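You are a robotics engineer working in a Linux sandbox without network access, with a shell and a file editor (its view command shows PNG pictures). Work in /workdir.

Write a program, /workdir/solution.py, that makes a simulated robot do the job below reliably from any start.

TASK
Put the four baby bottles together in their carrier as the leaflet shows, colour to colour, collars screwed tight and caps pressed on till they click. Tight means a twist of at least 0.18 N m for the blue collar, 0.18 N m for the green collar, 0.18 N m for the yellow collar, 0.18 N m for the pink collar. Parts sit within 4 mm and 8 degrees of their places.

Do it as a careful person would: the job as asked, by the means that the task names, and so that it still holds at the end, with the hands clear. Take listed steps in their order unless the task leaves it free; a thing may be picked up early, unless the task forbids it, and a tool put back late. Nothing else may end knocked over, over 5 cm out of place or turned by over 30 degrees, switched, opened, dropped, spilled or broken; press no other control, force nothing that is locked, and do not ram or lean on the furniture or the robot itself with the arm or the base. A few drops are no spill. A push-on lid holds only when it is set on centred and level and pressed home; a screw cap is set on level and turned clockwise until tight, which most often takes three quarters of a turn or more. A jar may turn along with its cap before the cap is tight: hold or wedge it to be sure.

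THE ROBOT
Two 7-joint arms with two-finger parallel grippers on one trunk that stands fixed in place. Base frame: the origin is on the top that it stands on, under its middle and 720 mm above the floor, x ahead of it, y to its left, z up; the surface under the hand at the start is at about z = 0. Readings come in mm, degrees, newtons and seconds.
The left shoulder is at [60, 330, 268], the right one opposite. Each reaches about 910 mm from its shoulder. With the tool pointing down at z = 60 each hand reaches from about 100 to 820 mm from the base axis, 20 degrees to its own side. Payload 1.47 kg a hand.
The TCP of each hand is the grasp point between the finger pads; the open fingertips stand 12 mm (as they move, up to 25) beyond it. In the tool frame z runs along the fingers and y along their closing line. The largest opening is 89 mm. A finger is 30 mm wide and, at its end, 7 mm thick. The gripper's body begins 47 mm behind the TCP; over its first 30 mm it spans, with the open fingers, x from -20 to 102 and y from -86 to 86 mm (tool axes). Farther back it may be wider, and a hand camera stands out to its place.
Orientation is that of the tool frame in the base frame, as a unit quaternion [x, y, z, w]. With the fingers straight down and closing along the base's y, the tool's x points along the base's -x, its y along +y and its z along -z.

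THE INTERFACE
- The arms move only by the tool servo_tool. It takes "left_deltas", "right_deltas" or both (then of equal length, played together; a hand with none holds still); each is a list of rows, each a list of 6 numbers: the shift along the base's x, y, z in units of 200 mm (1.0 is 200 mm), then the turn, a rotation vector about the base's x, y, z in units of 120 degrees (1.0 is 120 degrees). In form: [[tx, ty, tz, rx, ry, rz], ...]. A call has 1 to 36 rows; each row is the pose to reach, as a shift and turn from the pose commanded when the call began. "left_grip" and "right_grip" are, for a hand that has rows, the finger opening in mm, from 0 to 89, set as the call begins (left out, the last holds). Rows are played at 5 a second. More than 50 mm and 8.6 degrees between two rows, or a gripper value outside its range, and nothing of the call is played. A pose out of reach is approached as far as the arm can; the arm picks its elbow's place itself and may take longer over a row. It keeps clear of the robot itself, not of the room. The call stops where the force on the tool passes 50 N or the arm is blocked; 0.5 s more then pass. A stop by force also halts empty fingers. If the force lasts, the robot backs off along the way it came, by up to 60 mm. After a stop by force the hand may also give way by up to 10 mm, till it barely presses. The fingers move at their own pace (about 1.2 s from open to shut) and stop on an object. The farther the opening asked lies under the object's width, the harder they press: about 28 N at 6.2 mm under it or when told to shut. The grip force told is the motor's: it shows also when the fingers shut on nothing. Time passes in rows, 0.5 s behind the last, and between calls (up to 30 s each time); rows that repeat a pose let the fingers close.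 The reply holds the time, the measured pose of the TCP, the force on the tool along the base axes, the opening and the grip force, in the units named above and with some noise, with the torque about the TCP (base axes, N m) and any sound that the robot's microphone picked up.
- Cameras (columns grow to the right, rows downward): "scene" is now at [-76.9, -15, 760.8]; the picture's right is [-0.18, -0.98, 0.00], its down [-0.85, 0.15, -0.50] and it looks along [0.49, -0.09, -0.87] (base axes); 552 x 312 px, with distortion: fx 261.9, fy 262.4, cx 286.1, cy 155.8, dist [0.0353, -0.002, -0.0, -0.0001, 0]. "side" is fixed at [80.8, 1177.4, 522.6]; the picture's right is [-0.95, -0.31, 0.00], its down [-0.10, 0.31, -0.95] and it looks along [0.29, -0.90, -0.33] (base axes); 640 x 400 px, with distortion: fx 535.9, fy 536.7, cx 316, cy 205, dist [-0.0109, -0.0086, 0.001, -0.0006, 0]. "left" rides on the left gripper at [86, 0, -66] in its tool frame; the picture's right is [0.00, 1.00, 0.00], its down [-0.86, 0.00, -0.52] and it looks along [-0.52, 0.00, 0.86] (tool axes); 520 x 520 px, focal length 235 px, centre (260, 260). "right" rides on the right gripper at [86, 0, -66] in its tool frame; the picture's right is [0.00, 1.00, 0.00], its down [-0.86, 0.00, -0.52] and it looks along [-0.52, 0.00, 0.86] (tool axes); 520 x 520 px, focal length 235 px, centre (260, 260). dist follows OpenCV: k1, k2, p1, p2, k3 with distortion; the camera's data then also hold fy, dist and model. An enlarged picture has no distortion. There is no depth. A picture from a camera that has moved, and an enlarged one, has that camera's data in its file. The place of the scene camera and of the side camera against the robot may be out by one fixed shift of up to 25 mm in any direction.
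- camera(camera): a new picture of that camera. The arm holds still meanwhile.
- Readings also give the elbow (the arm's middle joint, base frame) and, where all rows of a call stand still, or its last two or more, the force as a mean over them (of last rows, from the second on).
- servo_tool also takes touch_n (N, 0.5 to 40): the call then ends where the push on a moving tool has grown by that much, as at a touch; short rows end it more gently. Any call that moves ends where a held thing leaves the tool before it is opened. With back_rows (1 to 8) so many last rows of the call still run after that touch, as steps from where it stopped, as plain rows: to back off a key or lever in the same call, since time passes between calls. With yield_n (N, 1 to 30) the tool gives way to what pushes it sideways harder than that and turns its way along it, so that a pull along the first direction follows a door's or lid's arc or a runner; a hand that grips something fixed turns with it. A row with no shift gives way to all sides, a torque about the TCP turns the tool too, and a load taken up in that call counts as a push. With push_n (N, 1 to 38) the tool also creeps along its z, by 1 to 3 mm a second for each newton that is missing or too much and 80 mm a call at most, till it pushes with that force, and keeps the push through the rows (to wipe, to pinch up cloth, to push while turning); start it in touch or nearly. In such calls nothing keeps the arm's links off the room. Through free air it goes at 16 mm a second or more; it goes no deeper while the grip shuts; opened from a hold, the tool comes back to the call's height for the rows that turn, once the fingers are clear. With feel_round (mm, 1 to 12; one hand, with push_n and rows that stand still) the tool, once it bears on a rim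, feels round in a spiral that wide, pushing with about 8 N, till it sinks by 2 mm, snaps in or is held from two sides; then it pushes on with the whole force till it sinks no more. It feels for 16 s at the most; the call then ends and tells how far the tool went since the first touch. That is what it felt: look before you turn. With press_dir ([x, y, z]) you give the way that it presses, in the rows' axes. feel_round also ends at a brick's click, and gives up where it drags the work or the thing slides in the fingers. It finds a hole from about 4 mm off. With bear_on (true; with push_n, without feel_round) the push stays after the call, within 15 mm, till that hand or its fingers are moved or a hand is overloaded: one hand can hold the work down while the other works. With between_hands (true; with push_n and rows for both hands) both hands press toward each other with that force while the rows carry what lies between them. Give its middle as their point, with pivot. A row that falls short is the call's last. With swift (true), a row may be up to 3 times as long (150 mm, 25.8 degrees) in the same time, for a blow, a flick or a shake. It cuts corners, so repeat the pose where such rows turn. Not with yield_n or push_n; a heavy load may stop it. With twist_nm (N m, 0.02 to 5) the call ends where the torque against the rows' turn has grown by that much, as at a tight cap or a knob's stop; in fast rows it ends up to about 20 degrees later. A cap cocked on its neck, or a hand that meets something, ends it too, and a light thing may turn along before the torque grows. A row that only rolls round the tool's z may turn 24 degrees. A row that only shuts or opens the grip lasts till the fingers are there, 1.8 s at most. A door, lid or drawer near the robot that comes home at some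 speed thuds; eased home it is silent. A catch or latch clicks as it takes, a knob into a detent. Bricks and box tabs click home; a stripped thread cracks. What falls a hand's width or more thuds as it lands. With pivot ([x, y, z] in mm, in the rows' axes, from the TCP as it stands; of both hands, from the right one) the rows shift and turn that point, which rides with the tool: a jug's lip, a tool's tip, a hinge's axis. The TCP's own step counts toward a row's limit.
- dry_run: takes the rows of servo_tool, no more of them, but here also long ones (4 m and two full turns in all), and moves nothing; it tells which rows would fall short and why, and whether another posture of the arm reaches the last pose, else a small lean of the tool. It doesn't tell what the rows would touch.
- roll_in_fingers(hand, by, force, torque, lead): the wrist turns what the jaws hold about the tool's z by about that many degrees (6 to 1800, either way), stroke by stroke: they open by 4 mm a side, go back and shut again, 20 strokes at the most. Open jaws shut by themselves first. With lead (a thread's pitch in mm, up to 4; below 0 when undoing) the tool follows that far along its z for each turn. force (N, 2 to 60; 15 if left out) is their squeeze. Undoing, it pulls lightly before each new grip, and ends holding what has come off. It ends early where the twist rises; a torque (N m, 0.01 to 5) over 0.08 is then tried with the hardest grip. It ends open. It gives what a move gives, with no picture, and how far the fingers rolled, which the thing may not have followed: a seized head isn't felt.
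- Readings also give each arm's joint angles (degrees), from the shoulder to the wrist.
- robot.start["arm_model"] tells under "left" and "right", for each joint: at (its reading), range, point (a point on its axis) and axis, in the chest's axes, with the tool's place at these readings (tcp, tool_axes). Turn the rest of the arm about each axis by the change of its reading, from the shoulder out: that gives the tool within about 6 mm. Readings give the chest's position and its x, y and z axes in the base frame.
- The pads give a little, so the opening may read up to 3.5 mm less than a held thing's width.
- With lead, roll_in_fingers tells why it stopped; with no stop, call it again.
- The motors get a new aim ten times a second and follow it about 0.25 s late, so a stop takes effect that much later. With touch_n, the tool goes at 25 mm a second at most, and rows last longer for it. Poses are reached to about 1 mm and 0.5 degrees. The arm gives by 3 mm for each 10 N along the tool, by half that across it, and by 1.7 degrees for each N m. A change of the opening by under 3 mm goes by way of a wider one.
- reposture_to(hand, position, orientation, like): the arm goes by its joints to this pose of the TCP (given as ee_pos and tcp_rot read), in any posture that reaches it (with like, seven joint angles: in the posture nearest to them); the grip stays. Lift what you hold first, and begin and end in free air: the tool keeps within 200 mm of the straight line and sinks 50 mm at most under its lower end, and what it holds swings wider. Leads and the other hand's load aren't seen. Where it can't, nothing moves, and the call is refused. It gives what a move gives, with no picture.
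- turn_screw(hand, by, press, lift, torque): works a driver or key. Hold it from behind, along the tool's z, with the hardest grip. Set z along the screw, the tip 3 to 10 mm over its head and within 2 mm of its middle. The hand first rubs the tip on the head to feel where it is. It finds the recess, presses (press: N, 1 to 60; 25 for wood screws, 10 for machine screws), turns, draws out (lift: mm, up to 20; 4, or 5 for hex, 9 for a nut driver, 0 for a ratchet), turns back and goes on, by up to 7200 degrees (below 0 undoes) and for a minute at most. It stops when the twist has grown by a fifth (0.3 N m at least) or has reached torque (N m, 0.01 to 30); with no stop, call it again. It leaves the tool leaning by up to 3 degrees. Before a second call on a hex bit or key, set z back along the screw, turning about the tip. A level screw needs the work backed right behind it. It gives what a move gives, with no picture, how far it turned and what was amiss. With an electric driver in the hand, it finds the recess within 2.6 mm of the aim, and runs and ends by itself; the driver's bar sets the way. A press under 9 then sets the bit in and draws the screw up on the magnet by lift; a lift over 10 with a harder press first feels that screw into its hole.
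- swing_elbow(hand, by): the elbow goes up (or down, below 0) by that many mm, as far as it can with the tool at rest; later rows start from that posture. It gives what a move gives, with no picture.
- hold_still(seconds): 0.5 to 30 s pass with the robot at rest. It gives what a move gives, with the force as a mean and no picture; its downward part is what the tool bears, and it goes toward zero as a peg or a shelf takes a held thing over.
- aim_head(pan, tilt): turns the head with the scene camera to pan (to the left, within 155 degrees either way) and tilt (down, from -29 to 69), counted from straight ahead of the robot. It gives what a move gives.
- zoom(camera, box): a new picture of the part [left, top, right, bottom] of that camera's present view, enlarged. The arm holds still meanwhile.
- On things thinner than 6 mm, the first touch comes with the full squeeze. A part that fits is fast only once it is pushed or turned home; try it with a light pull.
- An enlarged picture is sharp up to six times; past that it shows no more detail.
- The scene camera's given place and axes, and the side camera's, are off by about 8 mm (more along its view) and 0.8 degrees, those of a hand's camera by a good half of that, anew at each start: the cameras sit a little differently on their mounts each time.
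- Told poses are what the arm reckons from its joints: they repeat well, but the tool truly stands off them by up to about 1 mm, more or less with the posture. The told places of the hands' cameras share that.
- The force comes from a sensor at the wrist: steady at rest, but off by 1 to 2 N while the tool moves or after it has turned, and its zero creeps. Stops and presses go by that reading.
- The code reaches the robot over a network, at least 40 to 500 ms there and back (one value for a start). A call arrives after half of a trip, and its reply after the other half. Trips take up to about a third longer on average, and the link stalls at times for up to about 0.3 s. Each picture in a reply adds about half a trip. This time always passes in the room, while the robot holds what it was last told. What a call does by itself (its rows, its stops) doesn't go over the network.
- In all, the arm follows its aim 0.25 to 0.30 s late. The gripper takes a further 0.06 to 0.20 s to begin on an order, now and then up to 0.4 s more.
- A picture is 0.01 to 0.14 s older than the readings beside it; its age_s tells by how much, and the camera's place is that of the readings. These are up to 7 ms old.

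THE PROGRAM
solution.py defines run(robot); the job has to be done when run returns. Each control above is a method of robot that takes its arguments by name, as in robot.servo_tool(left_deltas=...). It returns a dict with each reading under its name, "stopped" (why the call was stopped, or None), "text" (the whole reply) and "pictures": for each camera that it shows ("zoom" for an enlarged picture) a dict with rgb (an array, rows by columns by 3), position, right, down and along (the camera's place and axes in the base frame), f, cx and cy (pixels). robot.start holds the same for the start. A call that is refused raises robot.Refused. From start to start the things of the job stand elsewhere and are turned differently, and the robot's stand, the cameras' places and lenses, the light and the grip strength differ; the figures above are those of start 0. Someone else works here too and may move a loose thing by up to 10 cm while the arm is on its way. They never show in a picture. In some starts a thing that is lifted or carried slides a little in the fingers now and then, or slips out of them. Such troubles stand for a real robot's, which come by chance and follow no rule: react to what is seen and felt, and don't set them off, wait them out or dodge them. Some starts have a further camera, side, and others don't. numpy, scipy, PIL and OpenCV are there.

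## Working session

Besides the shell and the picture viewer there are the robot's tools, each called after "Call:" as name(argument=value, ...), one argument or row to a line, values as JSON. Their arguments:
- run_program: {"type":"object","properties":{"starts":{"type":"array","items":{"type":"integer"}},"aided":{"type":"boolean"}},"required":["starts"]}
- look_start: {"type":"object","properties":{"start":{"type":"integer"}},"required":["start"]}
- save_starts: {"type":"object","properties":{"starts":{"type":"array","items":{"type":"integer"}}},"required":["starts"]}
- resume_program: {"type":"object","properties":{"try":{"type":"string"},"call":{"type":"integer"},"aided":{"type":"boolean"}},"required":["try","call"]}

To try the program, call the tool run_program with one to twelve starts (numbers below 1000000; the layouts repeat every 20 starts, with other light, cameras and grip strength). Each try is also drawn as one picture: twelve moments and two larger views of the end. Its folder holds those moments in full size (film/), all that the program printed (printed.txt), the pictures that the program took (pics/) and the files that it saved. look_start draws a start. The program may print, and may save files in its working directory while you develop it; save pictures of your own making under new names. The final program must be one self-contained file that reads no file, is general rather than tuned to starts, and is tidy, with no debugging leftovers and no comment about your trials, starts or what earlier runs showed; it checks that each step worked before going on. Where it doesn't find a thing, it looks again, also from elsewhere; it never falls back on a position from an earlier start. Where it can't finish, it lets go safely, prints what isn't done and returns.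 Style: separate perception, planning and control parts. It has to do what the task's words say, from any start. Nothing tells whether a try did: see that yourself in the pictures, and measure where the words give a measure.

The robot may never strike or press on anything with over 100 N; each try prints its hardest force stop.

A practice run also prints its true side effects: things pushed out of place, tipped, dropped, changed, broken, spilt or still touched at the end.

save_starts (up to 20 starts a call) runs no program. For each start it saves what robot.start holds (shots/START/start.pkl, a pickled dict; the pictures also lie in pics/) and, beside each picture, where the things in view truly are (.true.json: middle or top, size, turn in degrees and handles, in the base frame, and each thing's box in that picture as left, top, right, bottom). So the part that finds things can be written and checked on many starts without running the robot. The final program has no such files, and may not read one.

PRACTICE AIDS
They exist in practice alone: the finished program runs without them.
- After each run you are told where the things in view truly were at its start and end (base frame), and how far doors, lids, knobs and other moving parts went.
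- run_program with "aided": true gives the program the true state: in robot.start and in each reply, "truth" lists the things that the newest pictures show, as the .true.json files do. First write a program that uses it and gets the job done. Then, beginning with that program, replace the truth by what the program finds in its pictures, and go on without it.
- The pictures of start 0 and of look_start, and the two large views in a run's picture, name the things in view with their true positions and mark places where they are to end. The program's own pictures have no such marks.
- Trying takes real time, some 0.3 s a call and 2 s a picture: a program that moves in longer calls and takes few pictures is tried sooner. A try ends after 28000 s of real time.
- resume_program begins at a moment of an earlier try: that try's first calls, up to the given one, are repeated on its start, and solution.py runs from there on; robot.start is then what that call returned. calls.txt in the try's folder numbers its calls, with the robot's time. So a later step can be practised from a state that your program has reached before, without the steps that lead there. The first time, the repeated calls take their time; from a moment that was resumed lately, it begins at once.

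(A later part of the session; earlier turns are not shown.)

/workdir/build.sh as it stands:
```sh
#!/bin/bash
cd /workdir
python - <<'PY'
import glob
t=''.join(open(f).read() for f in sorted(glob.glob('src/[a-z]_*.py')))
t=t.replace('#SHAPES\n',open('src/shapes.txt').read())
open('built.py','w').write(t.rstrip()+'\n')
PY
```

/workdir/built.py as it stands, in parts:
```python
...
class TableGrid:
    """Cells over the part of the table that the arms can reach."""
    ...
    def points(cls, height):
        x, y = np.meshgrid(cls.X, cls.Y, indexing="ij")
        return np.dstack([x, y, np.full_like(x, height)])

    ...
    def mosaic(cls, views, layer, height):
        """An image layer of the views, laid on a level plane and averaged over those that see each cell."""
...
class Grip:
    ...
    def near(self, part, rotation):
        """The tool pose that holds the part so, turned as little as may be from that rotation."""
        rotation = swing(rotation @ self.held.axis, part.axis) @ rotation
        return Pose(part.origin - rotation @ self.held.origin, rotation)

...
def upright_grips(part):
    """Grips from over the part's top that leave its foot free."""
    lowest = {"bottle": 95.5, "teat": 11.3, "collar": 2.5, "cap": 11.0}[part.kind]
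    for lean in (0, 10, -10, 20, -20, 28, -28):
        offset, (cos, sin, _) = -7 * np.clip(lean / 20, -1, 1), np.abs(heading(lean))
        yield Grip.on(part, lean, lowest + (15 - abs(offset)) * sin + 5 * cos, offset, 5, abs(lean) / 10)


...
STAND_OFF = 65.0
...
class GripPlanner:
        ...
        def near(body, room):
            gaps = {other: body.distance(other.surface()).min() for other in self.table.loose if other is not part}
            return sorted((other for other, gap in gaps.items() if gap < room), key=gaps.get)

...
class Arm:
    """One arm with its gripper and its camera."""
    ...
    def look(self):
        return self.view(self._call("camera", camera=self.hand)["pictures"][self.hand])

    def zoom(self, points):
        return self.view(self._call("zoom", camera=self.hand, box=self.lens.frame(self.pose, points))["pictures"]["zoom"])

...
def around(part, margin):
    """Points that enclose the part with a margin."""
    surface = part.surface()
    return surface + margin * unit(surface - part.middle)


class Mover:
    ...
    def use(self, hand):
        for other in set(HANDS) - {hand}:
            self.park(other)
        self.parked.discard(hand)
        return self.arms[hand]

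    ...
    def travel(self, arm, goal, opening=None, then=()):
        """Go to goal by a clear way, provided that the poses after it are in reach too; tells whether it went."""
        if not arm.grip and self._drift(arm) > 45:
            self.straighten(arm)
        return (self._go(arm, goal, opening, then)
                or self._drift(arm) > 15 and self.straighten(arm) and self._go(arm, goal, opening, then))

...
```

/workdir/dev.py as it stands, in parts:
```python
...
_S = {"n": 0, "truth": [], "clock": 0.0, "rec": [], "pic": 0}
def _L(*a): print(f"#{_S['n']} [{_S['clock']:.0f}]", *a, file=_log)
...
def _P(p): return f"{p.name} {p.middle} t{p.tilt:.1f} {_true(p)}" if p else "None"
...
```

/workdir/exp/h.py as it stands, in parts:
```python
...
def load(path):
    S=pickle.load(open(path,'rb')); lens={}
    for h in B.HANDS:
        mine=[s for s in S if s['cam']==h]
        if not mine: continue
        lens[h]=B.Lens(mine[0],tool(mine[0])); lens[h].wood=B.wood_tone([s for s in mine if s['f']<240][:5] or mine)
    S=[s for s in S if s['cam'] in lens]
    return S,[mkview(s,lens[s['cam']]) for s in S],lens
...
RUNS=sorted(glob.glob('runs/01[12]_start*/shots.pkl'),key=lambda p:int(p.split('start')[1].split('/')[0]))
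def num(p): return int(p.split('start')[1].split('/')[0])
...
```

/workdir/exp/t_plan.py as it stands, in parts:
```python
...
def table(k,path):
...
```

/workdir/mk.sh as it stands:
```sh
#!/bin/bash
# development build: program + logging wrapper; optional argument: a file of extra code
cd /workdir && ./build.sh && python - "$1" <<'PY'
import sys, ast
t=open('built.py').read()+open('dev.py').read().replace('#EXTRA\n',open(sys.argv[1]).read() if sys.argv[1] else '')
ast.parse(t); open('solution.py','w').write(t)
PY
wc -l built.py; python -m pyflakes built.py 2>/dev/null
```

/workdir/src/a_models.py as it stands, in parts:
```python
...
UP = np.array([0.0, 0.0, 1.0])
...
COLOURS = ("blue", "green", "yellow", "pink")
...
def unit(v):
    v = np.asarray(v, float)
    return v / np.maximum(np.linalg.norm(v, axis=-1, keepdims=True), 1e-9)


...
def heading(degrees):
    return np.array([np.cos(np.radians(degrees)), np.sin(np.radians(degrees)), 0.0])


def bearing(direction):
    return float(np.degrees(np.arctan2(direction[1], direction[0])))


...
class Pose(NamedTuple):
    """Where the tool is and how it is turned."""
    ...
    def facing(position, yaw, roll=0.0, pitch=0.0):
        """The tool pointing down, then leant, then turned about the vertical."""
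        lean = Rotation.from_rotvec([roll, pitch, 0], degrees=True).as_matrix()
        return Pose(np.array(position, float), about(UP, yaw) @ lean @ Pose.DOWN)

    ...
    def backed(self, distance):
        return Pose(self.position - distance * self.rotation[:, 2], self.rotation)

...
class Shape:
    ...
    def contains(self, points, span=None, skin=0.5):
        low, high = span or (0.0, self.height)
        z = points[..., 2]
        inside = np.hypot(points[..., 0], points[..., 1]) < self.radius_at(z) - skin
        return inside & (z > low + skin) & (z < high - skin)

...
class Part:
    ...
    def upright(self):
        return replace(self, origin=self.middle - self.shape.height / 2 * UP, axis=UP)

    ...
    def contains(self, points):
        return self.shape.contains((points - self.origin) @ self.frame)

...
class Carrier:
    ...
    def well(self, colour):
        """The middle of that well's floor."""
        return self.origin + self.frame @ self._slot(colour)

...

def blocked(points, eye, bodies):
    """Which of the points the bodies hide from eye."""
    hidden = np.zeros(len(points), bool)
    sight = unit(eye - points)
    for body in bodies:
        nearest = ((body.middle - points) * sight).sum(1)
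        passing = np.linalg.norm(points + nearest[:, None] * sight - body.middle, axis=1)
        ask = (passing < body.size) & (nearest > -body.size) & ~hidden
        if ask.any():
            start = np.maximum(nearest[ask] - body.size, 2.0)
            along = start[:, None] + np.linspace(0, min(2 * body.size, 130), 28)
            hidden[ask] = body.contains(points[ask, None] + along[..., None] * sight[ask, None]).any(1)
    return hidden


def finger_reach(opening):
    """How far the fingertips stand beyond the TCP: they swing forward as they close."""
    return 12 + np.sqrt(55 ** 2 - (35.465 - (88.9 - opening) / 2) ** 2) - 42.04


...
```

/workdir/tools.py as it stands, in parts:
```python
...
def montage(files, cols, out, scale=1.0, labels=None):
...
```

```bash
cd /workdir && ./lg 016_start16 512 560 175 | grep -v "close snug 0.[12]" | head -70; ./pv 016_start16 516 522 530 539 542 546 550 552
```

```text
#512 [1061] l 1 {left_grip: 0.0} [193.5 -77.9 44.1] [120. 0. -44.] F [0.0, 0.0, 0.2] Mz 0.0 w 49.3
#513 [1062] l 3 {} [193.4 -77.4 68.9] [120. 0. -44.] F [0.0, 0.1, -0.2] Mz -0.01 w 49.3
#515 [1066] l 13 {} [152.6 7. 89.3] [82. 17. 44.] F [-1.5, -0.6, -2.1] Mz 0.09 w 49.3
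#516 [1066] close snug 0.48 score 0.86/51 yellow cap [144.4 -13.4 77. ] t91.0 ERR [ 0.4 -0.4 -3. ] tilt 91 moved [ 0. -1.3 -0.4]
#516 [1066] examine_held -> True origin [-9.6 -0.4 7.8] lean 136.3 roll -0.0
#517 [1068] l 3 {} [152.5 8.1 56.2] [81. 17. 45.] F [-1.3, -0.5, -2.3] Mz 0.08 w 49.3
#518 [1071] l 10 {touch_n: 3} [152.6 9.3 34.6] [81. 17. 45.] F [-0.2, 0.2, 0.0] Mz 0.03 w 49.3 stopped in row 10: touch
#519 [1072] l 1 {left_grip: 63.0} [152.4 9.1 34.5] [81. 17. 45.] F [-0.2, -0.1, 0.2] Mz 0.01 w 63.2
#520 [1074] l 3 {} [175.5 51.4 77.4] [81. 17. 45.] F [0.1, -0.1, 0.1] Mz -0.02 w 63.2
#520 [1074] next_transfer -> left yellow cap [144.3 -11.3 24.7] t89.9 ERR [ 0.3 1.7 -55.3] tilt 91 lean 55 cost 0.9 open 63 goal [528. 324. 31.7] t0
#520 [1074] next_transfer -> right yellow cap [144.3 -11.3 24.7] t89.9 ERR [ 0.3 1.7 -55.3] tilt 91 lean 55 cost 3.6 open 63 goal [ 528. -324. 31.7] t0
#522 [1101] l 26 {} [179.9 560.4 350.8] [-118. 0. -0.] F [0.5, 0.1, 1.1] Mz 0.03 w 63.2
#524 [1107] r 22 {right_grip: 63.0} [171.2 -52.4 87.2] [ 65. 32. -32.] F [1.1, -1.0, -0.7] Mz 0.08 w 62.3
#526 [1107] _find -> 2 views, gone [] 0.77 yellow cap [ 111.3 -104.2 23.6] t1.3 ERR [-2.7 10.8 0.6] tilt 180
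#526 [1107] close snug 0.00 score 0.00/0 yellow cap [ 111.3 -104.2 23.6] t1.3 ERR [-2.7 10.8 0.6] tilt 180 moved [0. 0. 0.]
#526 [1107] next_transfer -> left yellow cap [ 111.3 -104.2 23.6] t0.0 ERR [-2.7 10.8 0.6] tilt 180 lean 0 cost 0.1 open 63 goal [365.6 -64.3 142.6] t0
#526 [1107] straighten right drift 59
#528 [1127] r 30 {} [171. -52. 213.2] [-91. 14. -14.] F [0.6, -0.4, -0.1] Mz -0.01 w 62.3
#529 [1132] r 21 {} [170.9 -52.2 309.8] [65. 0. -0.] F [2.7, -1.5, 1.1] Mz 0.02 w 62.3
#530 [1133] r 0 {} reposture_to [170.6 -52.3 309.7] [65. 0. -0.] F [2.6, -1.7, 1.4] Mz 0.02 w 62.3
#530 [1133] straighten -> True
#532 [1142] r 36 {} [ 229.9 -525.4 346.2] [150. -0. 0.] F [-0.2, -0.1, 0.0] Mz -0.01 w 62.3
#533 [1143] r 5 {} [ 180.7 -560.3 349.7] [118. 0. -0.] F [0.0, -0.2, -0.1] Mz 0.0 w 62.3
#535 [1150] l 27 {left_grip: 63.0} [ 111.2 -104.3 98.9] [135. -0. 0.] F [0.8, 0.1, 1.0] Mz 0.02 w 63.2
#537 [1150] close snug 0.39 score 0.82/90 yellow cap [ 115.6 -115.8 34.4] t7.4 ERR [ 1.6 -0.8 11.4] tilt 180 moved [ 4.2 -11.6 10.8]
#537 [1150] close snug 0.47 score 0.80/147 yellow cap [ 115.1 -115.4 22.6] t179.0 ERR [ 1.1 -0.4 -0.4] tilt 180 moved [ -0.4 0.3 -11.8]
#537 [1150] close snug 0.35 score 0.65/138 yellow cap [ 110.9 -115.7 31.6] t140.1 ERR [-3.1 -0.7 8.6] tilt 180 moved [ 1.2 -1.3 1.5]
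#537 [1150] close snug 0.38 score 0.83/90 yellow cap [ 115.6 -115.8 34.4] t7.4 ERR [ 1.6 -0.8 11.4] tilt 180 moved [-2.8 2.4 -4.2]
#537 [1150] close snug 0.47 score 0.80/146 yellow cap [ 115.1 -115.4 22.6] t179.0 ERR [ 1.1 -0.4 -0.4] tilt 180 moved [ 0.2 -0.2 0.5]
#537 [1150] next_transfer -> left yellow cap [ 115.1 -115.4 23.3] t179.0 ERR [ 1.1 -0.4 0.3] tilt 180 lean 135 cost 0.9 open 63 goal [144. -12. 24.8] t90
#537 [1150] straighten left drift 100
#539 [1165] l 7 {} [ 111.5 -104.1 310.1] [135. -0. 0.] F [1.2, 0.0, 0.7] Mz 0.02 w 63.2
#540 [1168] l 0 {} reposture_to [ 111.8 -104.2 310.4] [135. 0. 0.] F [0.9, -0.1, 1.0] Mz 0.02 w 63.2
#540 [1168] straighten -> True
#540 [1168] next_transfer -> left yellow cap [ 115.1 -115.4 23.3] t179.0 ERR [ 1.1 -0.4 0.3] tilt 180 lean 135 cost 0.9 open 63 goal [144. -12. 24.8] t90
#542 [1183] l 16 {left_grip: 63.0} [165.9 -85.4 88.5] [-148. -1. -45.] F [1.1, 0.4, 0.9] Mz 0.01 w 63.2
#544 [1183] close snug 0.50 score 0.67/34 yellow cap [ 111.2 -118. 21.2] t164.5 ERR [-2.8 -3. -1.8] tilt 180 moved [-4. -2.6 -2.1]
#544 [1183] close snug 0.36 score 0.63/35 yellow cap [ 110.1 -119.2 25.1] t10.3 ERR [-3.9 -4.2 2.1] tilt 180 moved [-1.1 -1.2 3.9]
#544 [1183] close snug 0.42 score 0.70/31 yellow cap [ 106.7 -113.8 24.4] t80.4 ERR [-7.3 1.2 1.4] tilt 180 moved [0.7 3.8 0.5]
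#544 [1183] close snug 0.50 score 0.68/34 yellow cap [ 111.4 -117.8 21.3] t164.8 ERR [-2.6 -2.8 -1.7] tilt 180 moved [-0.1 -0.3 0.1]
#544 [1183] close snug 0.42 score 0.65/29 yellow cap [ 112.5 -116.6 25.6] t94.8 ERR [-1.5 -1.6 2.6] tilt 180 moved [1.2 1.5 0.4]
#544 [1183] next_transfer -> left yellow cap [ 111.2 -118. 26.4] t164.5 ERR [-2.8 -3. 3.4] tilt 180 lean 135 cost 0.5 open 63 goal [144. -12. 24.8] t90
#546 [1198] l 4 {left_grip: 63.0} [ 152.3 -104.7 97.9] [-154. -4. -30.] F [1.3, 0.2, 1.0] Mz 0.01 w 63.2
#548 [1198] close snug 0.45 score 0.65/108 yellow cap [ 113.8 -115.4 21.9] t178.9 ERR [-0.2 -0.4 -1.1] tilt 180 moved [ 2.6 2.6 -4.5]
#548 [1198] close snug 0.31 score 0.58/72 yellow cap [ 116.6 -113.8 31.7] t25.1 ERR [2.6 1.2 8.7] tilt 180 moved [2.8 1.6 9.9]
#548 [1198] close snug 0.35 score 0.58/65 yellow cap [ 104.6 -116.7 24.1] t81.5 ERR [-9.4 -1.7 1.1] tilt 180 moved [-3.6 -3.1 -1.4]
#548 [1198] close snug 0.36 score 0.63/58 yellow cap [ 103.5 -115.6 24. ] t88.4 ERR [-10.5 -0.6 1. ] tilt 180 moved [1.9 1.2 0.6]
#548 [1198] close snug 0.45 score 0.64/108 yellow cap [ 113.8 -115.4 21.9] t179.0 ERR [-0.2 -0.4 -1.1] tilt 180 moved [1.7 1. 0.7]
#548 [1198] next_transfer -> left yellow cap [ 113.8 -115.4 23.3] t178.9 ERR [-0.2 -0.4 0.3] tilt 180 lean 135 cost 1.0 open 63 goal [144. -12. 24.8] t90
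#550 [1212] l 4 {left_grip: 63.0} [166.1 -86.4 87.9] [-152. -0. -46.] F [1.2, 0.3, 0.8] Mz -0.01 w 63.2
#552 [1212] close snug 0.00 score 0.00/0 yellow cap [ 113.8 -115.4 23.3] t178.9 ERR [-0.2 -0.4 0.3] tilt 180 moved [0. 0. 0.]
#552 [1212] close snug 0.00 score 0.00/0 yellow cap [ 113.8 -115.4 23.3] t1.1 ERR [-0.2 -0.4 0.3] tilt 180 moved [0. 0. 0.]
#552 [1212] close snug 0.53 score 0.76/13 yellow cap [ 110.1 -119.4 23.9] t94.9 ERR [-3.9 -4.4 0.9] tilt 180 moved [-3.7 -4. 0.6]
#552 [1212] close snug 0.35 score 0.55/8 yellow cap [ 108.8 -115.5 19.6] t123.4 ERR [-5.2 -0.5 -3.4] tilt 180 moved [-4.9 -0.1 -3.7]
#552 [1212] _find -> 2 views, gone []
#552 [1212] search [(cap, yellow)] [ 113.8 -115.4 23.3]
#554 [1221] l 26 {} [180.1 560.1 350.7] [-118. 0. -0.] F [0.8, -0.1, 1.2] Mz 0.02 w 63.2
#556 [1226] r 20 {right_grip: 88.0} [132.1 -39.1 249.6] [-104. -0. -0.] F [0.2, -0.5, 0.0] Mz -0.01 w 87.7
#557 [1226] _find -> 1 views, gone [] 0.69 yellow cap [ 115.1 -116.9 23.5] t178.0 ERR [ 1.1 -1.9 0.5] tilt 180
#557 [1226] search -> [] yellow cap [ 115.1 -116.9 23.5] t178.0 ERR [ 1.1 -1.9 0.5] tilt 180
#557 [1226] next_transfer -> left yellow cap [ 115.1 -116.9 23.5] t178.0 ERR [ 1.1 -1.9 0.5] tilt 180 lean 135 cost 0.9 open 63 goal [144. -12. 24.8] t90
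#559 [1241] r 20 {} [ 179.7 -559.9 350.1] [118. -0. 0.] F [0.0, -0.1, 0.1] Mz 0.0 w 87.7
```

View /workdir/view/a.png

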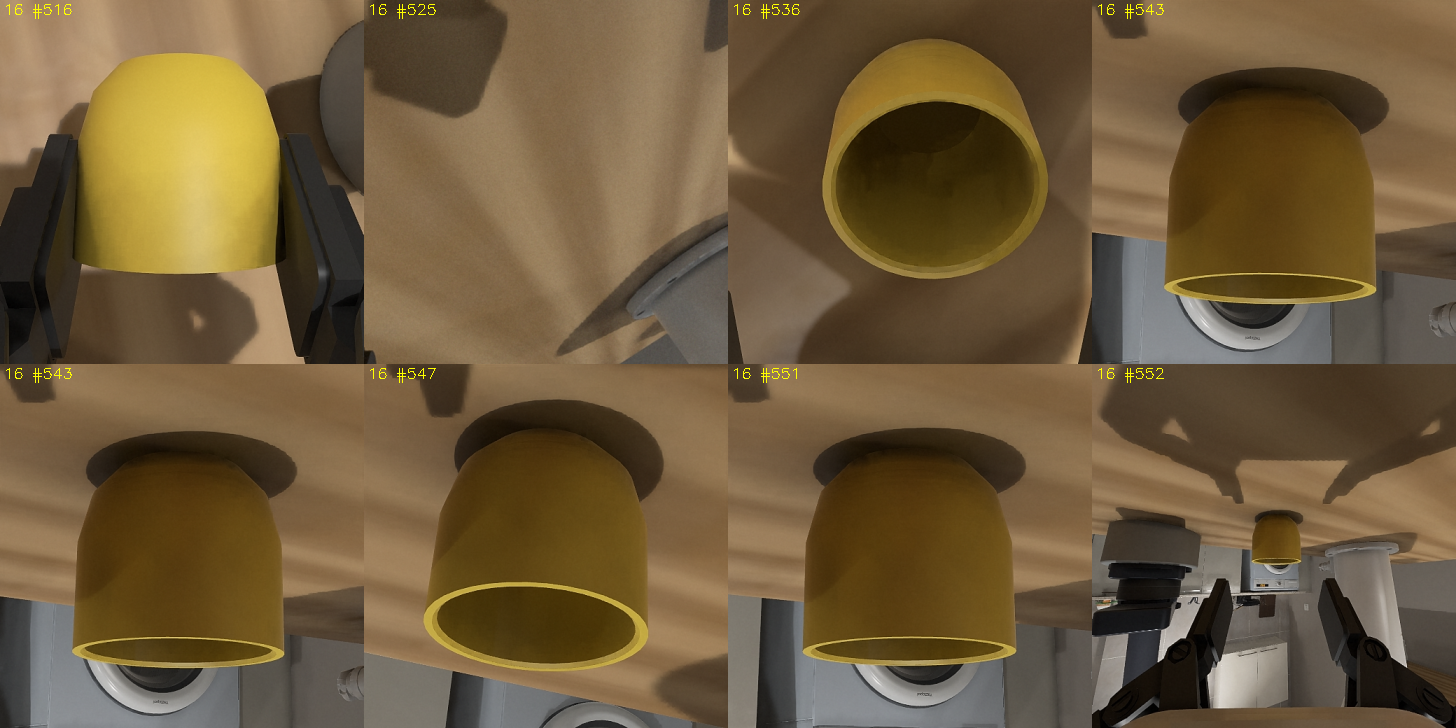

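```bash
cd /workdir && ./sm 016_start6 0 130 150 | head -24; grep -h "cap.*ERR" runs/016_start6/log.txt | grep "green cap" | grep "close snug 0.[4-5]" | cut -c1-150 | head -12; ./sm 015_start5 0 2000 150 | tail -12
```

```text
#50 [62] search -> [] teat [447.2 181.9 24.3] t2.3 ERR [ 0.2 -1.1 -5.7] tilt 0
#50 [62] survey -> carrier [ 376.2 -118.3 0. ] 88.5 leaflet [552.9 -69.1 0. ] missing [] [('left', array([-2. , 0.5, 8.8]), array([ 0.2, -0.1, -0.2]))
#50 [62] TOPPLE green cap 90 True
#57 [96] TOPPLE green cap 90 True
#79 [141] TOPPLE green cap 180 False
#79 [141] TOPPLE pink collar 90 False
#79 [141] search -> [] green cap [ 459. -165.6 24.8] t90.0 ERR [ 0. -0.6 -54.2] tilt 90
#79 [141] left pink bottle [613.8 213.9 55.5] t0.7 ERR [-0.2 -0.1 0.5] tilt 0 lean 0 cost 0.0 open 48 goal [ 373. -238.2 62.9] t0
#101 [190] left yellow bottle [476.6 373.6 55.8] t0.2 ERR [-0.4 0.6 0.8] tilt 0 lean 0 cost 0.0 open 48 goal [ 374.6 -158. 63. ] t0
#117 [224] left green bottle [453.3 116.5 62.6] t0.4 ERR [ 0.3 -0.5 -0.4] tilt 0 lean 0 cost 0.0 open 48 goal [376.9 -77.8 63.1] t0
#54 [88] close snug 0.50 score 0.91/95 green cap [ 255.1 -254.    22.7] t0.6 ERR [ 0.1  1.  -0.3] tilt 0 moved [ 0.   0.8 -0.9]
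#54 [88] close snug 0.50 score 0.91/95 green cap [ 255.1 -254.    22.7] t0.6 ERR [ 0.1  1.  -0.3] tilt 0 moved [0. 0. 0.]
#54 [88] close snug 0.50 score 0.91/95 green cap [ 255.1 -254.    22.7] t0.6 ERR [ 0.1  1.  -0.3] tilt 0 moved [ 0.4  1.3 12.6]
#54 [88] close snug 0.50 score 0.91/95 green cap [ 255.1 -254.1   22.7] t0.6 ERR [ 0.1  0.9 -0.3] tilt 0 moved [ 0.3  1.4 12.7]
#54 [88] close snug 0.50 score 0.91/95 green cap [ 255.1 -254.    22.7] t0.6 ERR [ 0.1  1.  -0.3] tilt 0 moved [0.  0.1 0. ]
#67 [118] close snug 0.51 score 0.91/93 green cap [ 256.  -254.4   22.5] t0.5 ERR [ 1.   0.6 -0.5] tilt 0 moved [ 0.9 -0.4 -0.5]
#67 [118] close snug 0.51 score 0.91/93 green cap [ 256.  -254.4   22.5] t0.5 ERR [ 1.   0.6 -0.5] tilt 0 moved [-0.  0. -0.]
#67 [118] close snug 0.51 score 0.91/93 green cap [ 256.  -254.4   22.5] t0.5 ERR [ 1.   0.6 -0.5] tilt 0 moved [ 0.3 -1.2 12.4]
#67 [118] close snug 0.51 score 0.91/93 green cap [ 256.  -254.4   22.5] t0.5 ERR [ 1.   0.6 -0.5] tilt 0 moved [ 0.4 -1.1 12.4]
#67 [118] close snug 0.51 score 0.91/93 green cap [ 256.  -254.4   22.5] t0.5 ERR [ 1.   0.6 -0.5] tilt 0 moved [ 0.  -0.1  0.2]
#75 [134] close snug 0.50 score 0.78/64 green cap [ 459.2 -163.9   79.1] t90.1 ERR [0.2 1.1 0.1] tilt 90 moved [ 0.9  1.1 -0.7]
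#509 [919] right pink cap [ 477.3 -118.4 38.1] t11.7 lean 0 cost 0.3 open 63 goal [ 367.4 -178. 142.5] t0
#513 [926] right pink cap [ 474.8 -121. 35. ] t7.3 lean 0 cost 0.2 open 63 goal [ 367.4 -178. 142.5] t0
#551 [975] MISHAP the cap does not go into its place on the pink bottle
#560 [989] search -> [] pink cap [ 480.6 -132.5 36.6] t0.2 
#560 [989] right pink cap [ 480.6 -132.5 36.6] t0.2 lean 0 cost 0.0 open 63 goal [ 367.2 -178.1 142.5] t0
#564 [994] right pink cap [ 480.4 -117.5 42.5] t14.6 lean 0 cost 0.2 open 63 goal [ 367.2 -178.1 142.5] t0
#608 [1054] MISHAP the cap does not go into its place on the pink bottle
#617 [1068] search -> [] pink cap [ 480.4 -131.9 35.5] t0.1 
#617 [1068] right pink cap [ 480.4 -131.9 35.5] t0.1 lean 0 cost 0.0 open 63 goal [ 367.9 -177.7 142.5] t0
#621 [1073] right pink cap [ 488.1 -138.6 39. ] t12.5 lean 0 cost 0.1 open 63 goal [ 367.9 -177.7 142.5] t0
#625 [1078] left pink cap [ 489.5 -137.8 37.4] t21.6 lean 0 cost 0.5 open 63 goal [ 367.9 -177.7 142.5] t0
#631 [1094] right pink cap [ 484.5 -141.8 41.6] t0.0 lean 0 cost 0.0 open 63 goal [ 367.9 -177.7 142.5] t0
```

```bash
cd /workdir && cat > exp/ortho_all.py <<'E'
exec(open('exp/h.py').read().split("def calibrated")[0])
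ims=[];lab=[]
for p in RUNS:
    S,V,lens=load(p)
    W=[v for s,v in zip(S,V) if 'thing' not in s and v.focal<240]
    m=B.TableGrid.mosaic(W,lambda v:v.rgb.astype(np.float32),5.0)
    ims.append(np.clip(m[::-1,::-1]*1.2,0,255).astype(np.uint8)); lab.append(num(p))
tools.montage(ims,4,'view/a.png',1.0,lab)
E
python exp/ortho_all.py
```

```text
(no output)
```

View /workdir/view/a.png

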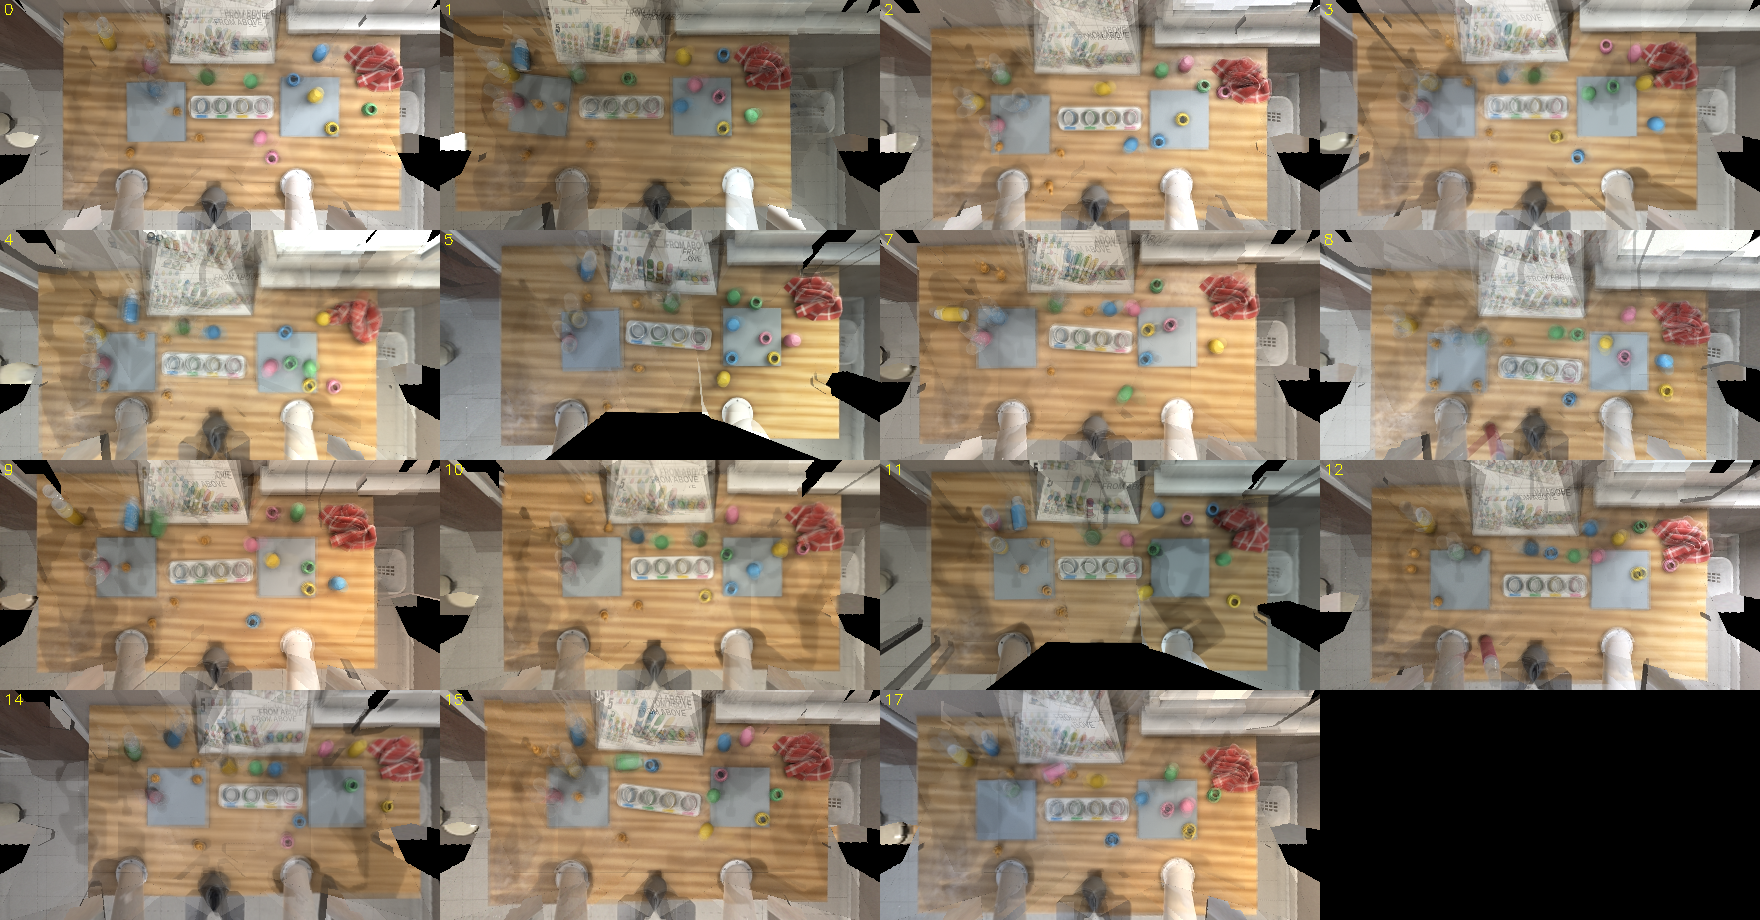

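```bash
cd /workdir && cat > exp/tw1.py <<'E'
exec(open('exp/h.py').read())
import json
L=pickle.load(open('layouts.pkl','rb'))
print(type(L), len(L)); 
x=L[2]; print(type(x)); print([ (t['name'],t.get('centre'),t.get('size'),t.get('tilt')) for t in (x if isinstance(x,list) else x.values())][:20])
S,V,lens=load(RUNS[2]); print([ (s['cam'],round(s['f']),s.get('thing')) for s in S])
E
python exp/tw1.py 2>&1 | cut -c1-1500; cat exp/fits.py
```

```text
<class 'dict'> 20
<class 'list'>
[('bottle carrier', [325.0, -22.0, 15.0], [330.0, 90.0, 30.0], 0), ('blue baby bottle', [379.0, 285.0, 63.0], [51.0, 51.0, 110.0], 0), ('rubber teat', [533.0, 426.0, 22.0], [35.0, 35.0, 44.0], 0), ('green baby bottle', [485.0, 358.0, 55.0], [51.0, 51.0, 110.0], 0), ('rubber teat', [191.0, 139.0, 22.0], [35.0, 35.0, 44.0], 0), ('yellow baby bottle', [388.0, 461.0, 55.0], [51.0, 51.0, 110.0], 0), ('rubber teat', [219.0, 381.0, 30.0], [35.0, 35.0, 44.0], 0), ('pink baby bottle', [302.0, 381.0, 63.0], [51.0, 51.0, 110.0], 0), ('rubber teat', [60.0, 183.0, 22.0], [35.0, 35.0, 44.0], 0), ('blue collar', [237.0, -257.0, 18.0], [50.0, 50.0, 19.0], 0), ('blue bottle cap', [223.0, -147.0, 23.0], [50.0, 50.0, 46.0], 0), ('green collar', [453.0, -433.0, 14.0], [50.0, 50.0, 19.0], 12), ('green bottle cap', [511.0, -268.0, 23.0], [50.0, 50.0, 46.0], 0), ('yellow collar', [323.0, -348.0, 18.0], [50.0, 50.0, 19.0], 0), ('yellow bottle cap', [441.0, -38.0, 23.0], [50.0, 50.0, 46.0], 0), ('pink collar', [429.0, -515.0, 10.0], [50.0, 50.0, 19.0], 0)]
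[('left', 235, None), ('right', 235, None), ('left', 235, None), ('left', 597, None), ('left', 2039, {'name': 'rubber teat', 'centre': [219.0, 381.0, 30.0], 'size': [35.0, 35.0, 44.0], 'yaw': 90.0, 'tilt': 0, 'foot_top_z': [8.0, 52.0]}), ('left', 1269, {'name': 'blue baby bottle', 'centre': [379.0, 285.0, 63.0], 'size': [51.0, 51.0, 110.0], 'yaw': -105.0, 'tilt': 0, 'foot_top_z': [8.0, 118.0]}), ('right', 235, None), ('right', 595, None), ('right', 2039, {'name': 'yellow collar', 'centre': [323.0, -348.0, 18.0], 'size': [50.0, 50.0, 19.0], 'yaw': -97.0, 'tilt': 0, 'foot_top_z': [8.0, 27.0]}), ('left', 235, None), ('left', 2039, {'name': 'rubber teat', 'centre': [219.0, 381.0, 30.0], 'size': [35.0, 35.0, 44.0], 'yaw': 90.0, 'tilt': 0, 'foot_top_z': [8.0, 52.0]}), ('left', 1004, {'name': 'blue baby bottle', 'centre': [379.0, 285.0, 63.0], 'size': [51.0, 51.0, 110.0], 'yaw': -105.0, 'tilt': 0, 'foot_top_z': [8.0, 118.0]}), ('right', 235, None), ('right', 2039, {'name': 'yellow collar', 'centre': [323.0, -348.0, 18.0], 'size': [50.0, 50.0, 19.0], 'yaw': -97.0, 'tilt': 0, 'foot_top_z': [8.0, 27.0]}), ('right', 2036, {'name': 'green bottle cap', 'centre': [511.0, -268.0, 23.0], 'size': [50.0, 50.0, 46.0], 'yaw': 158.0, 'tilt': 0, 'foot_top_z': [0.0, 46.0]}), ('left', 235, None), ('left', 649, None), ('left', 2039, {'name': 'rubber teat', 'centre': [219.0, 381.0, 30.0], 'size': [35.0, 35.0, 44.0], 'yaw': 90.0, 'tilt': 0, 'foot_top_z': [8.0, 52.0]}), ('left', 1110, {'name': 'blue bab
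import sys; sys.path.insert(0,'/workdir/exp')
from h import *
import json
from PIL import Image
def obj(x):
    if isinstance(x,list): return [obj(y) for y in x]
    if isinstance(x,tuple) and x and x[0] in('Part','Carrier','Leaflet'): return getattr(B,x[0])(**x[1])
    return x
def loadpic(run,n):
    f=glob.glob(f'{run}/pics/{n:03d}_*.json'); f=[g for g in f if 'true' not in g][0]
    p=json.load(open(f)); p['rgb']=np.array(Image.open(f[:-5]+'.png').convert('RGB')); return p
def recs(run):
    R=pickle.load(open(run+'/fits.pkl','rb'))
    return [{k:obj(v) for k,v in r.items()} for r in R]
def viewof(run,r):
    have=sorted((int(os.path.basename(f).split('_')[0]),f) for f in glob.glob(run+'/pics/*.png'))
    have=[h for h in have if h[0]>0]
    k=r['pic']-1
    while 'zoom' not in have[k][1]: k-=1
    p=loadpic(run,have[k][0])
    lens=B.Lens.__new__(B.Lens); vars(lens).update(r['lens'])
    v=B.View(p,lens,r['tcp'],r['opening']); v.rgb=p['rgb']; return v
def true_of(r,part):
    key={"bottle": part.colour + " baby", "teat": "teat", "collar": part.colour + " collar", "cap": part.colour + " bottle cap"}[part.kind]
    c=[t for t in r['truth'] if key in t['name']]
    return min(c,key=lambda t:np.linalg.norm(part.middle-t['centre'])) if c else None
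```

```bash
cd /workdir && cat > exp/tw2.py <<'E'
exec(open('exp/h.py').read())
L=pickle.load(open('layouts.pkl','rb'))
for n in range(20):
    c=[t for t in L[n] if 'carrier' in t['name']][0]['centre']
    print(n,c[:2],[(t['name'].replace(' bottle',''),[int(a) for a in np.subtract(t['centre'],[c[0],c[1],0])],t['tilt']) for t in L[n] if t['centre'][1]-c[1]<-380 and t['centre'][0]-c[0]>20])
E
python exp/tw2.py; for s in 016_start2 016_start4 016_start11 016_start17 015_start3; do ./sm $s 0 2000 100 | grep "right.*\(collar\|cap\)" | awk '{print}' | grep -- "-[456][0-9][0-9]\.[0-9 ]* *[0-9.]*\] t" | sed "s/^/$s /" | cut -c1-90; done
```

```text
0 [370.0, -70.0] []
1 [370.0, 130.0] [('blue collar', [205, -408, 10], 0), ('pink collar', [39, -388, 18], 0)]
2 [325.0, -22.0] [('green collar', [128, -411, 14], 12), ('pink collar', [104, -493, 10], 0)]
3 [370.0, 30.0] [('yellow cap', [86, -460, 27], 11)]
4 [257.0, 41.0] [('yellow cap', [184, -470, 24], 2)]
5 [374.0, -59.0] []
6 [373.0, -118.0] []
7 [363.0, 15.0] []
8 [239.0, -27.0] [('blue cap', [34, -489, 23], 0)]
9 [353.0, 16.0] []
10 [365.0, -70.0] [('yellow cap', [74, -420, 31], 0), ('pink collar', [78, -514, 11], 2)]
11 [370.0, -20.0] [('blue collar', [231, -450, 10], 0), ('green cap', [32, -489, 23], 0)]
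12 [297.0, -37.0] [('green collar', [235, -381, 10], 0), ('pink collar', [81, -502, 10], 0)]
13 [359.0, 13.0] [('green collar', [176, -460, 13], 8)]
14 [374.0, -185.0] []
15 [355.0, -20.0] [('green collar', [26, -460, 14], 10)]
16 [358.0, -24.0] []
17 [320.0, 30.0] [('green collar', [55, -504, 10], 0)]
18 [376.0, 33.0] []
19 [370.0, -70.0] [('green collar', [46, -398, 18], 0), ('yellow collar', [29, -533, 10], 0), ('pink cap', [139, -394, 27], 11)]
016_start2 #231 [402] right green collar [ 452.7 -433.2 13.7] t9.6 ERR [-0.3 -0.2 -0.3] ti
016_start2 #325 [578] right pink collar [ 428.5 -514.9 10.6] t2.5 ERR [-0.5 0.1 0.6] tilt 
016_start2 #329 [586] right pink collar [ 432.9 -519.4 17.6] t0.0 ERR [ 3.9 -4.4 7.6] tilt
016_start4 #359 [686] right pink collar [ 177.7 -470.6 10.5] t0.8 ERR [-0.3 0.4 0.5] tilt 
016_start4 #459 [888] right yellow cap [ 449.7 -416.4 23.7] t1.6 ERR [-0.3 -0.4 -1.3] tilt
016_start11 #201 [352] right blue collar [ 600.6 -470.4 11.3] t4.2 ERR [-0.4 -0.4 1.3] til
016_start11 #297 [532] right yellow collar [ 237.2 -552.3 10.8] t1.9 ERR [-0.8 1.7 0.8] ti
016_start11 #402 [734] right green cap [ 401.1 -508.3 23.9] t2.0 ERR [-0.9 0.7 0.9] tilt 0
016_start17 #265 [521] right green collar [ 375.8 -474.2 9.9] t0.9 ERR [ 0.8 -0.2 -0.1] ti
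015_start3 #369 [616] right blue cap [ 303.6 -476.9 23.9] t2.1 ERR [ 1.6 -0.9 0.9] tilt 0 
015_start3 #403 [675] right yellow cap [ 457.9 -429.4 27.2] t6.8 ERR [1.9 0.6 0.2] tilt 11
```

```bash
cd /workdir && python - <<'E'
import re
p='src/a_models.py'; t=open(p).read()
old=t[t.index("def blocked("):t.index("def finger_reach")]
new='''def blocked(points, eye, bodies):
    """Which of the points the bodies hide from eye."""
    hidden = np.zeros(len(points), bool)
    sight, reach = unit(eye - points), np.linalg.norm(eye - points, axis=1)
    for body in bodies:
        nearest = ((body.middle - points) * sight).sum(1)
        passing = np.linalg.norm(points + nearest[:, None] * sight - body.middle, axis=1)
        ask = (passing < body.size) & (nearest > -body.size) & ~hidden
        if ask.any():
            start = np.maximum(nearest[ask] - body.size, 2.0)
            along = np.minimum(start[:, None] + np.linspace(0, min(2 * body.size, 130), 28), reach[ask, None])
            hidden[ask] = body.contains(points[ask, None] + along[..., None] * sight[ask, None]).any(1)
    return hidden


'''
open(p,'w').write(t.replace(old,new))
E
cat > exp/e7.py <<'E'
_SH = []; _TAG = ["tour"]
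_view = Arm.view
def _rview(s, picture):
    p = {k: v for k, v in picture.items() if k != "rgb"}
    _SH.append(dict(p, png=cv2.imencode(".png", picture["rgb"])[1], cam=s.hand, tag=_TAG[0], tool=tuple(s.pose), opening=s.opening, truth=_S["truth"]))
    return _view(s, picture)
Arm.view = _rview
def assemble(table, fitter):
    mover = fitter.mover
    def hover(part, hand, yaws):
        arm = mover.use(hand); base = mover.planner.chains[hand].base
        grip = next(upright_grips(part))
        for yaw in yaws:
            pose = grip.near(part.upright(), Pose.facing(part.middle, bearing(part.middle - base) + yaw).rotation).backed(STAND_OFF)
            try:
                if mover.travel(arm, pose, round(grip.width + 14)):
                    _TAG[0] = ("hover", part.kind, part.colour, part.origin, part.axis)
                    arm.zoom(around(part, 30)); arm.look()
            except Mishap: pass
    for hand in ("left", "right"):
        arm = mover.use(hand); base = mover.planner.chains[hand].base; place = table.carrier.middle
        azimuth, radius = bearing(place - base), np.linalg.norm((place - base)[:2])
        for yaw, height in zip(azimuth + np.array([305, 225, 135, 55]), (215, 215, 215, 215)):
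            pose = Pose.facing(base + np.clip(radius, 260, 640) * heading(azimuth) - 40 * heading(yaw) + height * UP, yaw)
            if mover.travel(arm, pose, 88):
                _TAG[0] = "circle"
                arm.look(); arm.zoom(np.concatenate([[table.carrier.well(c) for c in COLOURS] + 55 * heading(a) for a in range(0, 360, 90)]))
        if hand == "left":
            for part in sorted((p for p in table.loose if p.kind == "teat" and p.tilt < 20), key=lambda p: np.linalg.norm(p.middle - [380, 100, 0]))[:2]: hover(part, hand, (220, 110))
    cloth = TableGrid.points(0.0)[table.ground.heights > 20]
    for part in table.loose:
        gap = np.linalg.norm((cloth - part.middle)[:, :2], axis=1).min() if len(cloth) else 999
        if gap < 100: _L("GAP", _P(part), gap)
        if gap < 55: hover(part, "right", (280, 200, 120))
    for part in sorted((p for p in table.loose if p.kind == "collar"), key=lambda p: np.linalg.norm(p.middle - [350, -200, 0]))[:1]: hover(part, "right", (220, 110))
    _pk.dump(_SH, open("shots7.pkl", "wb"))
E
./mk.sh exp/e7.py
```

```text
2122 built.py
```

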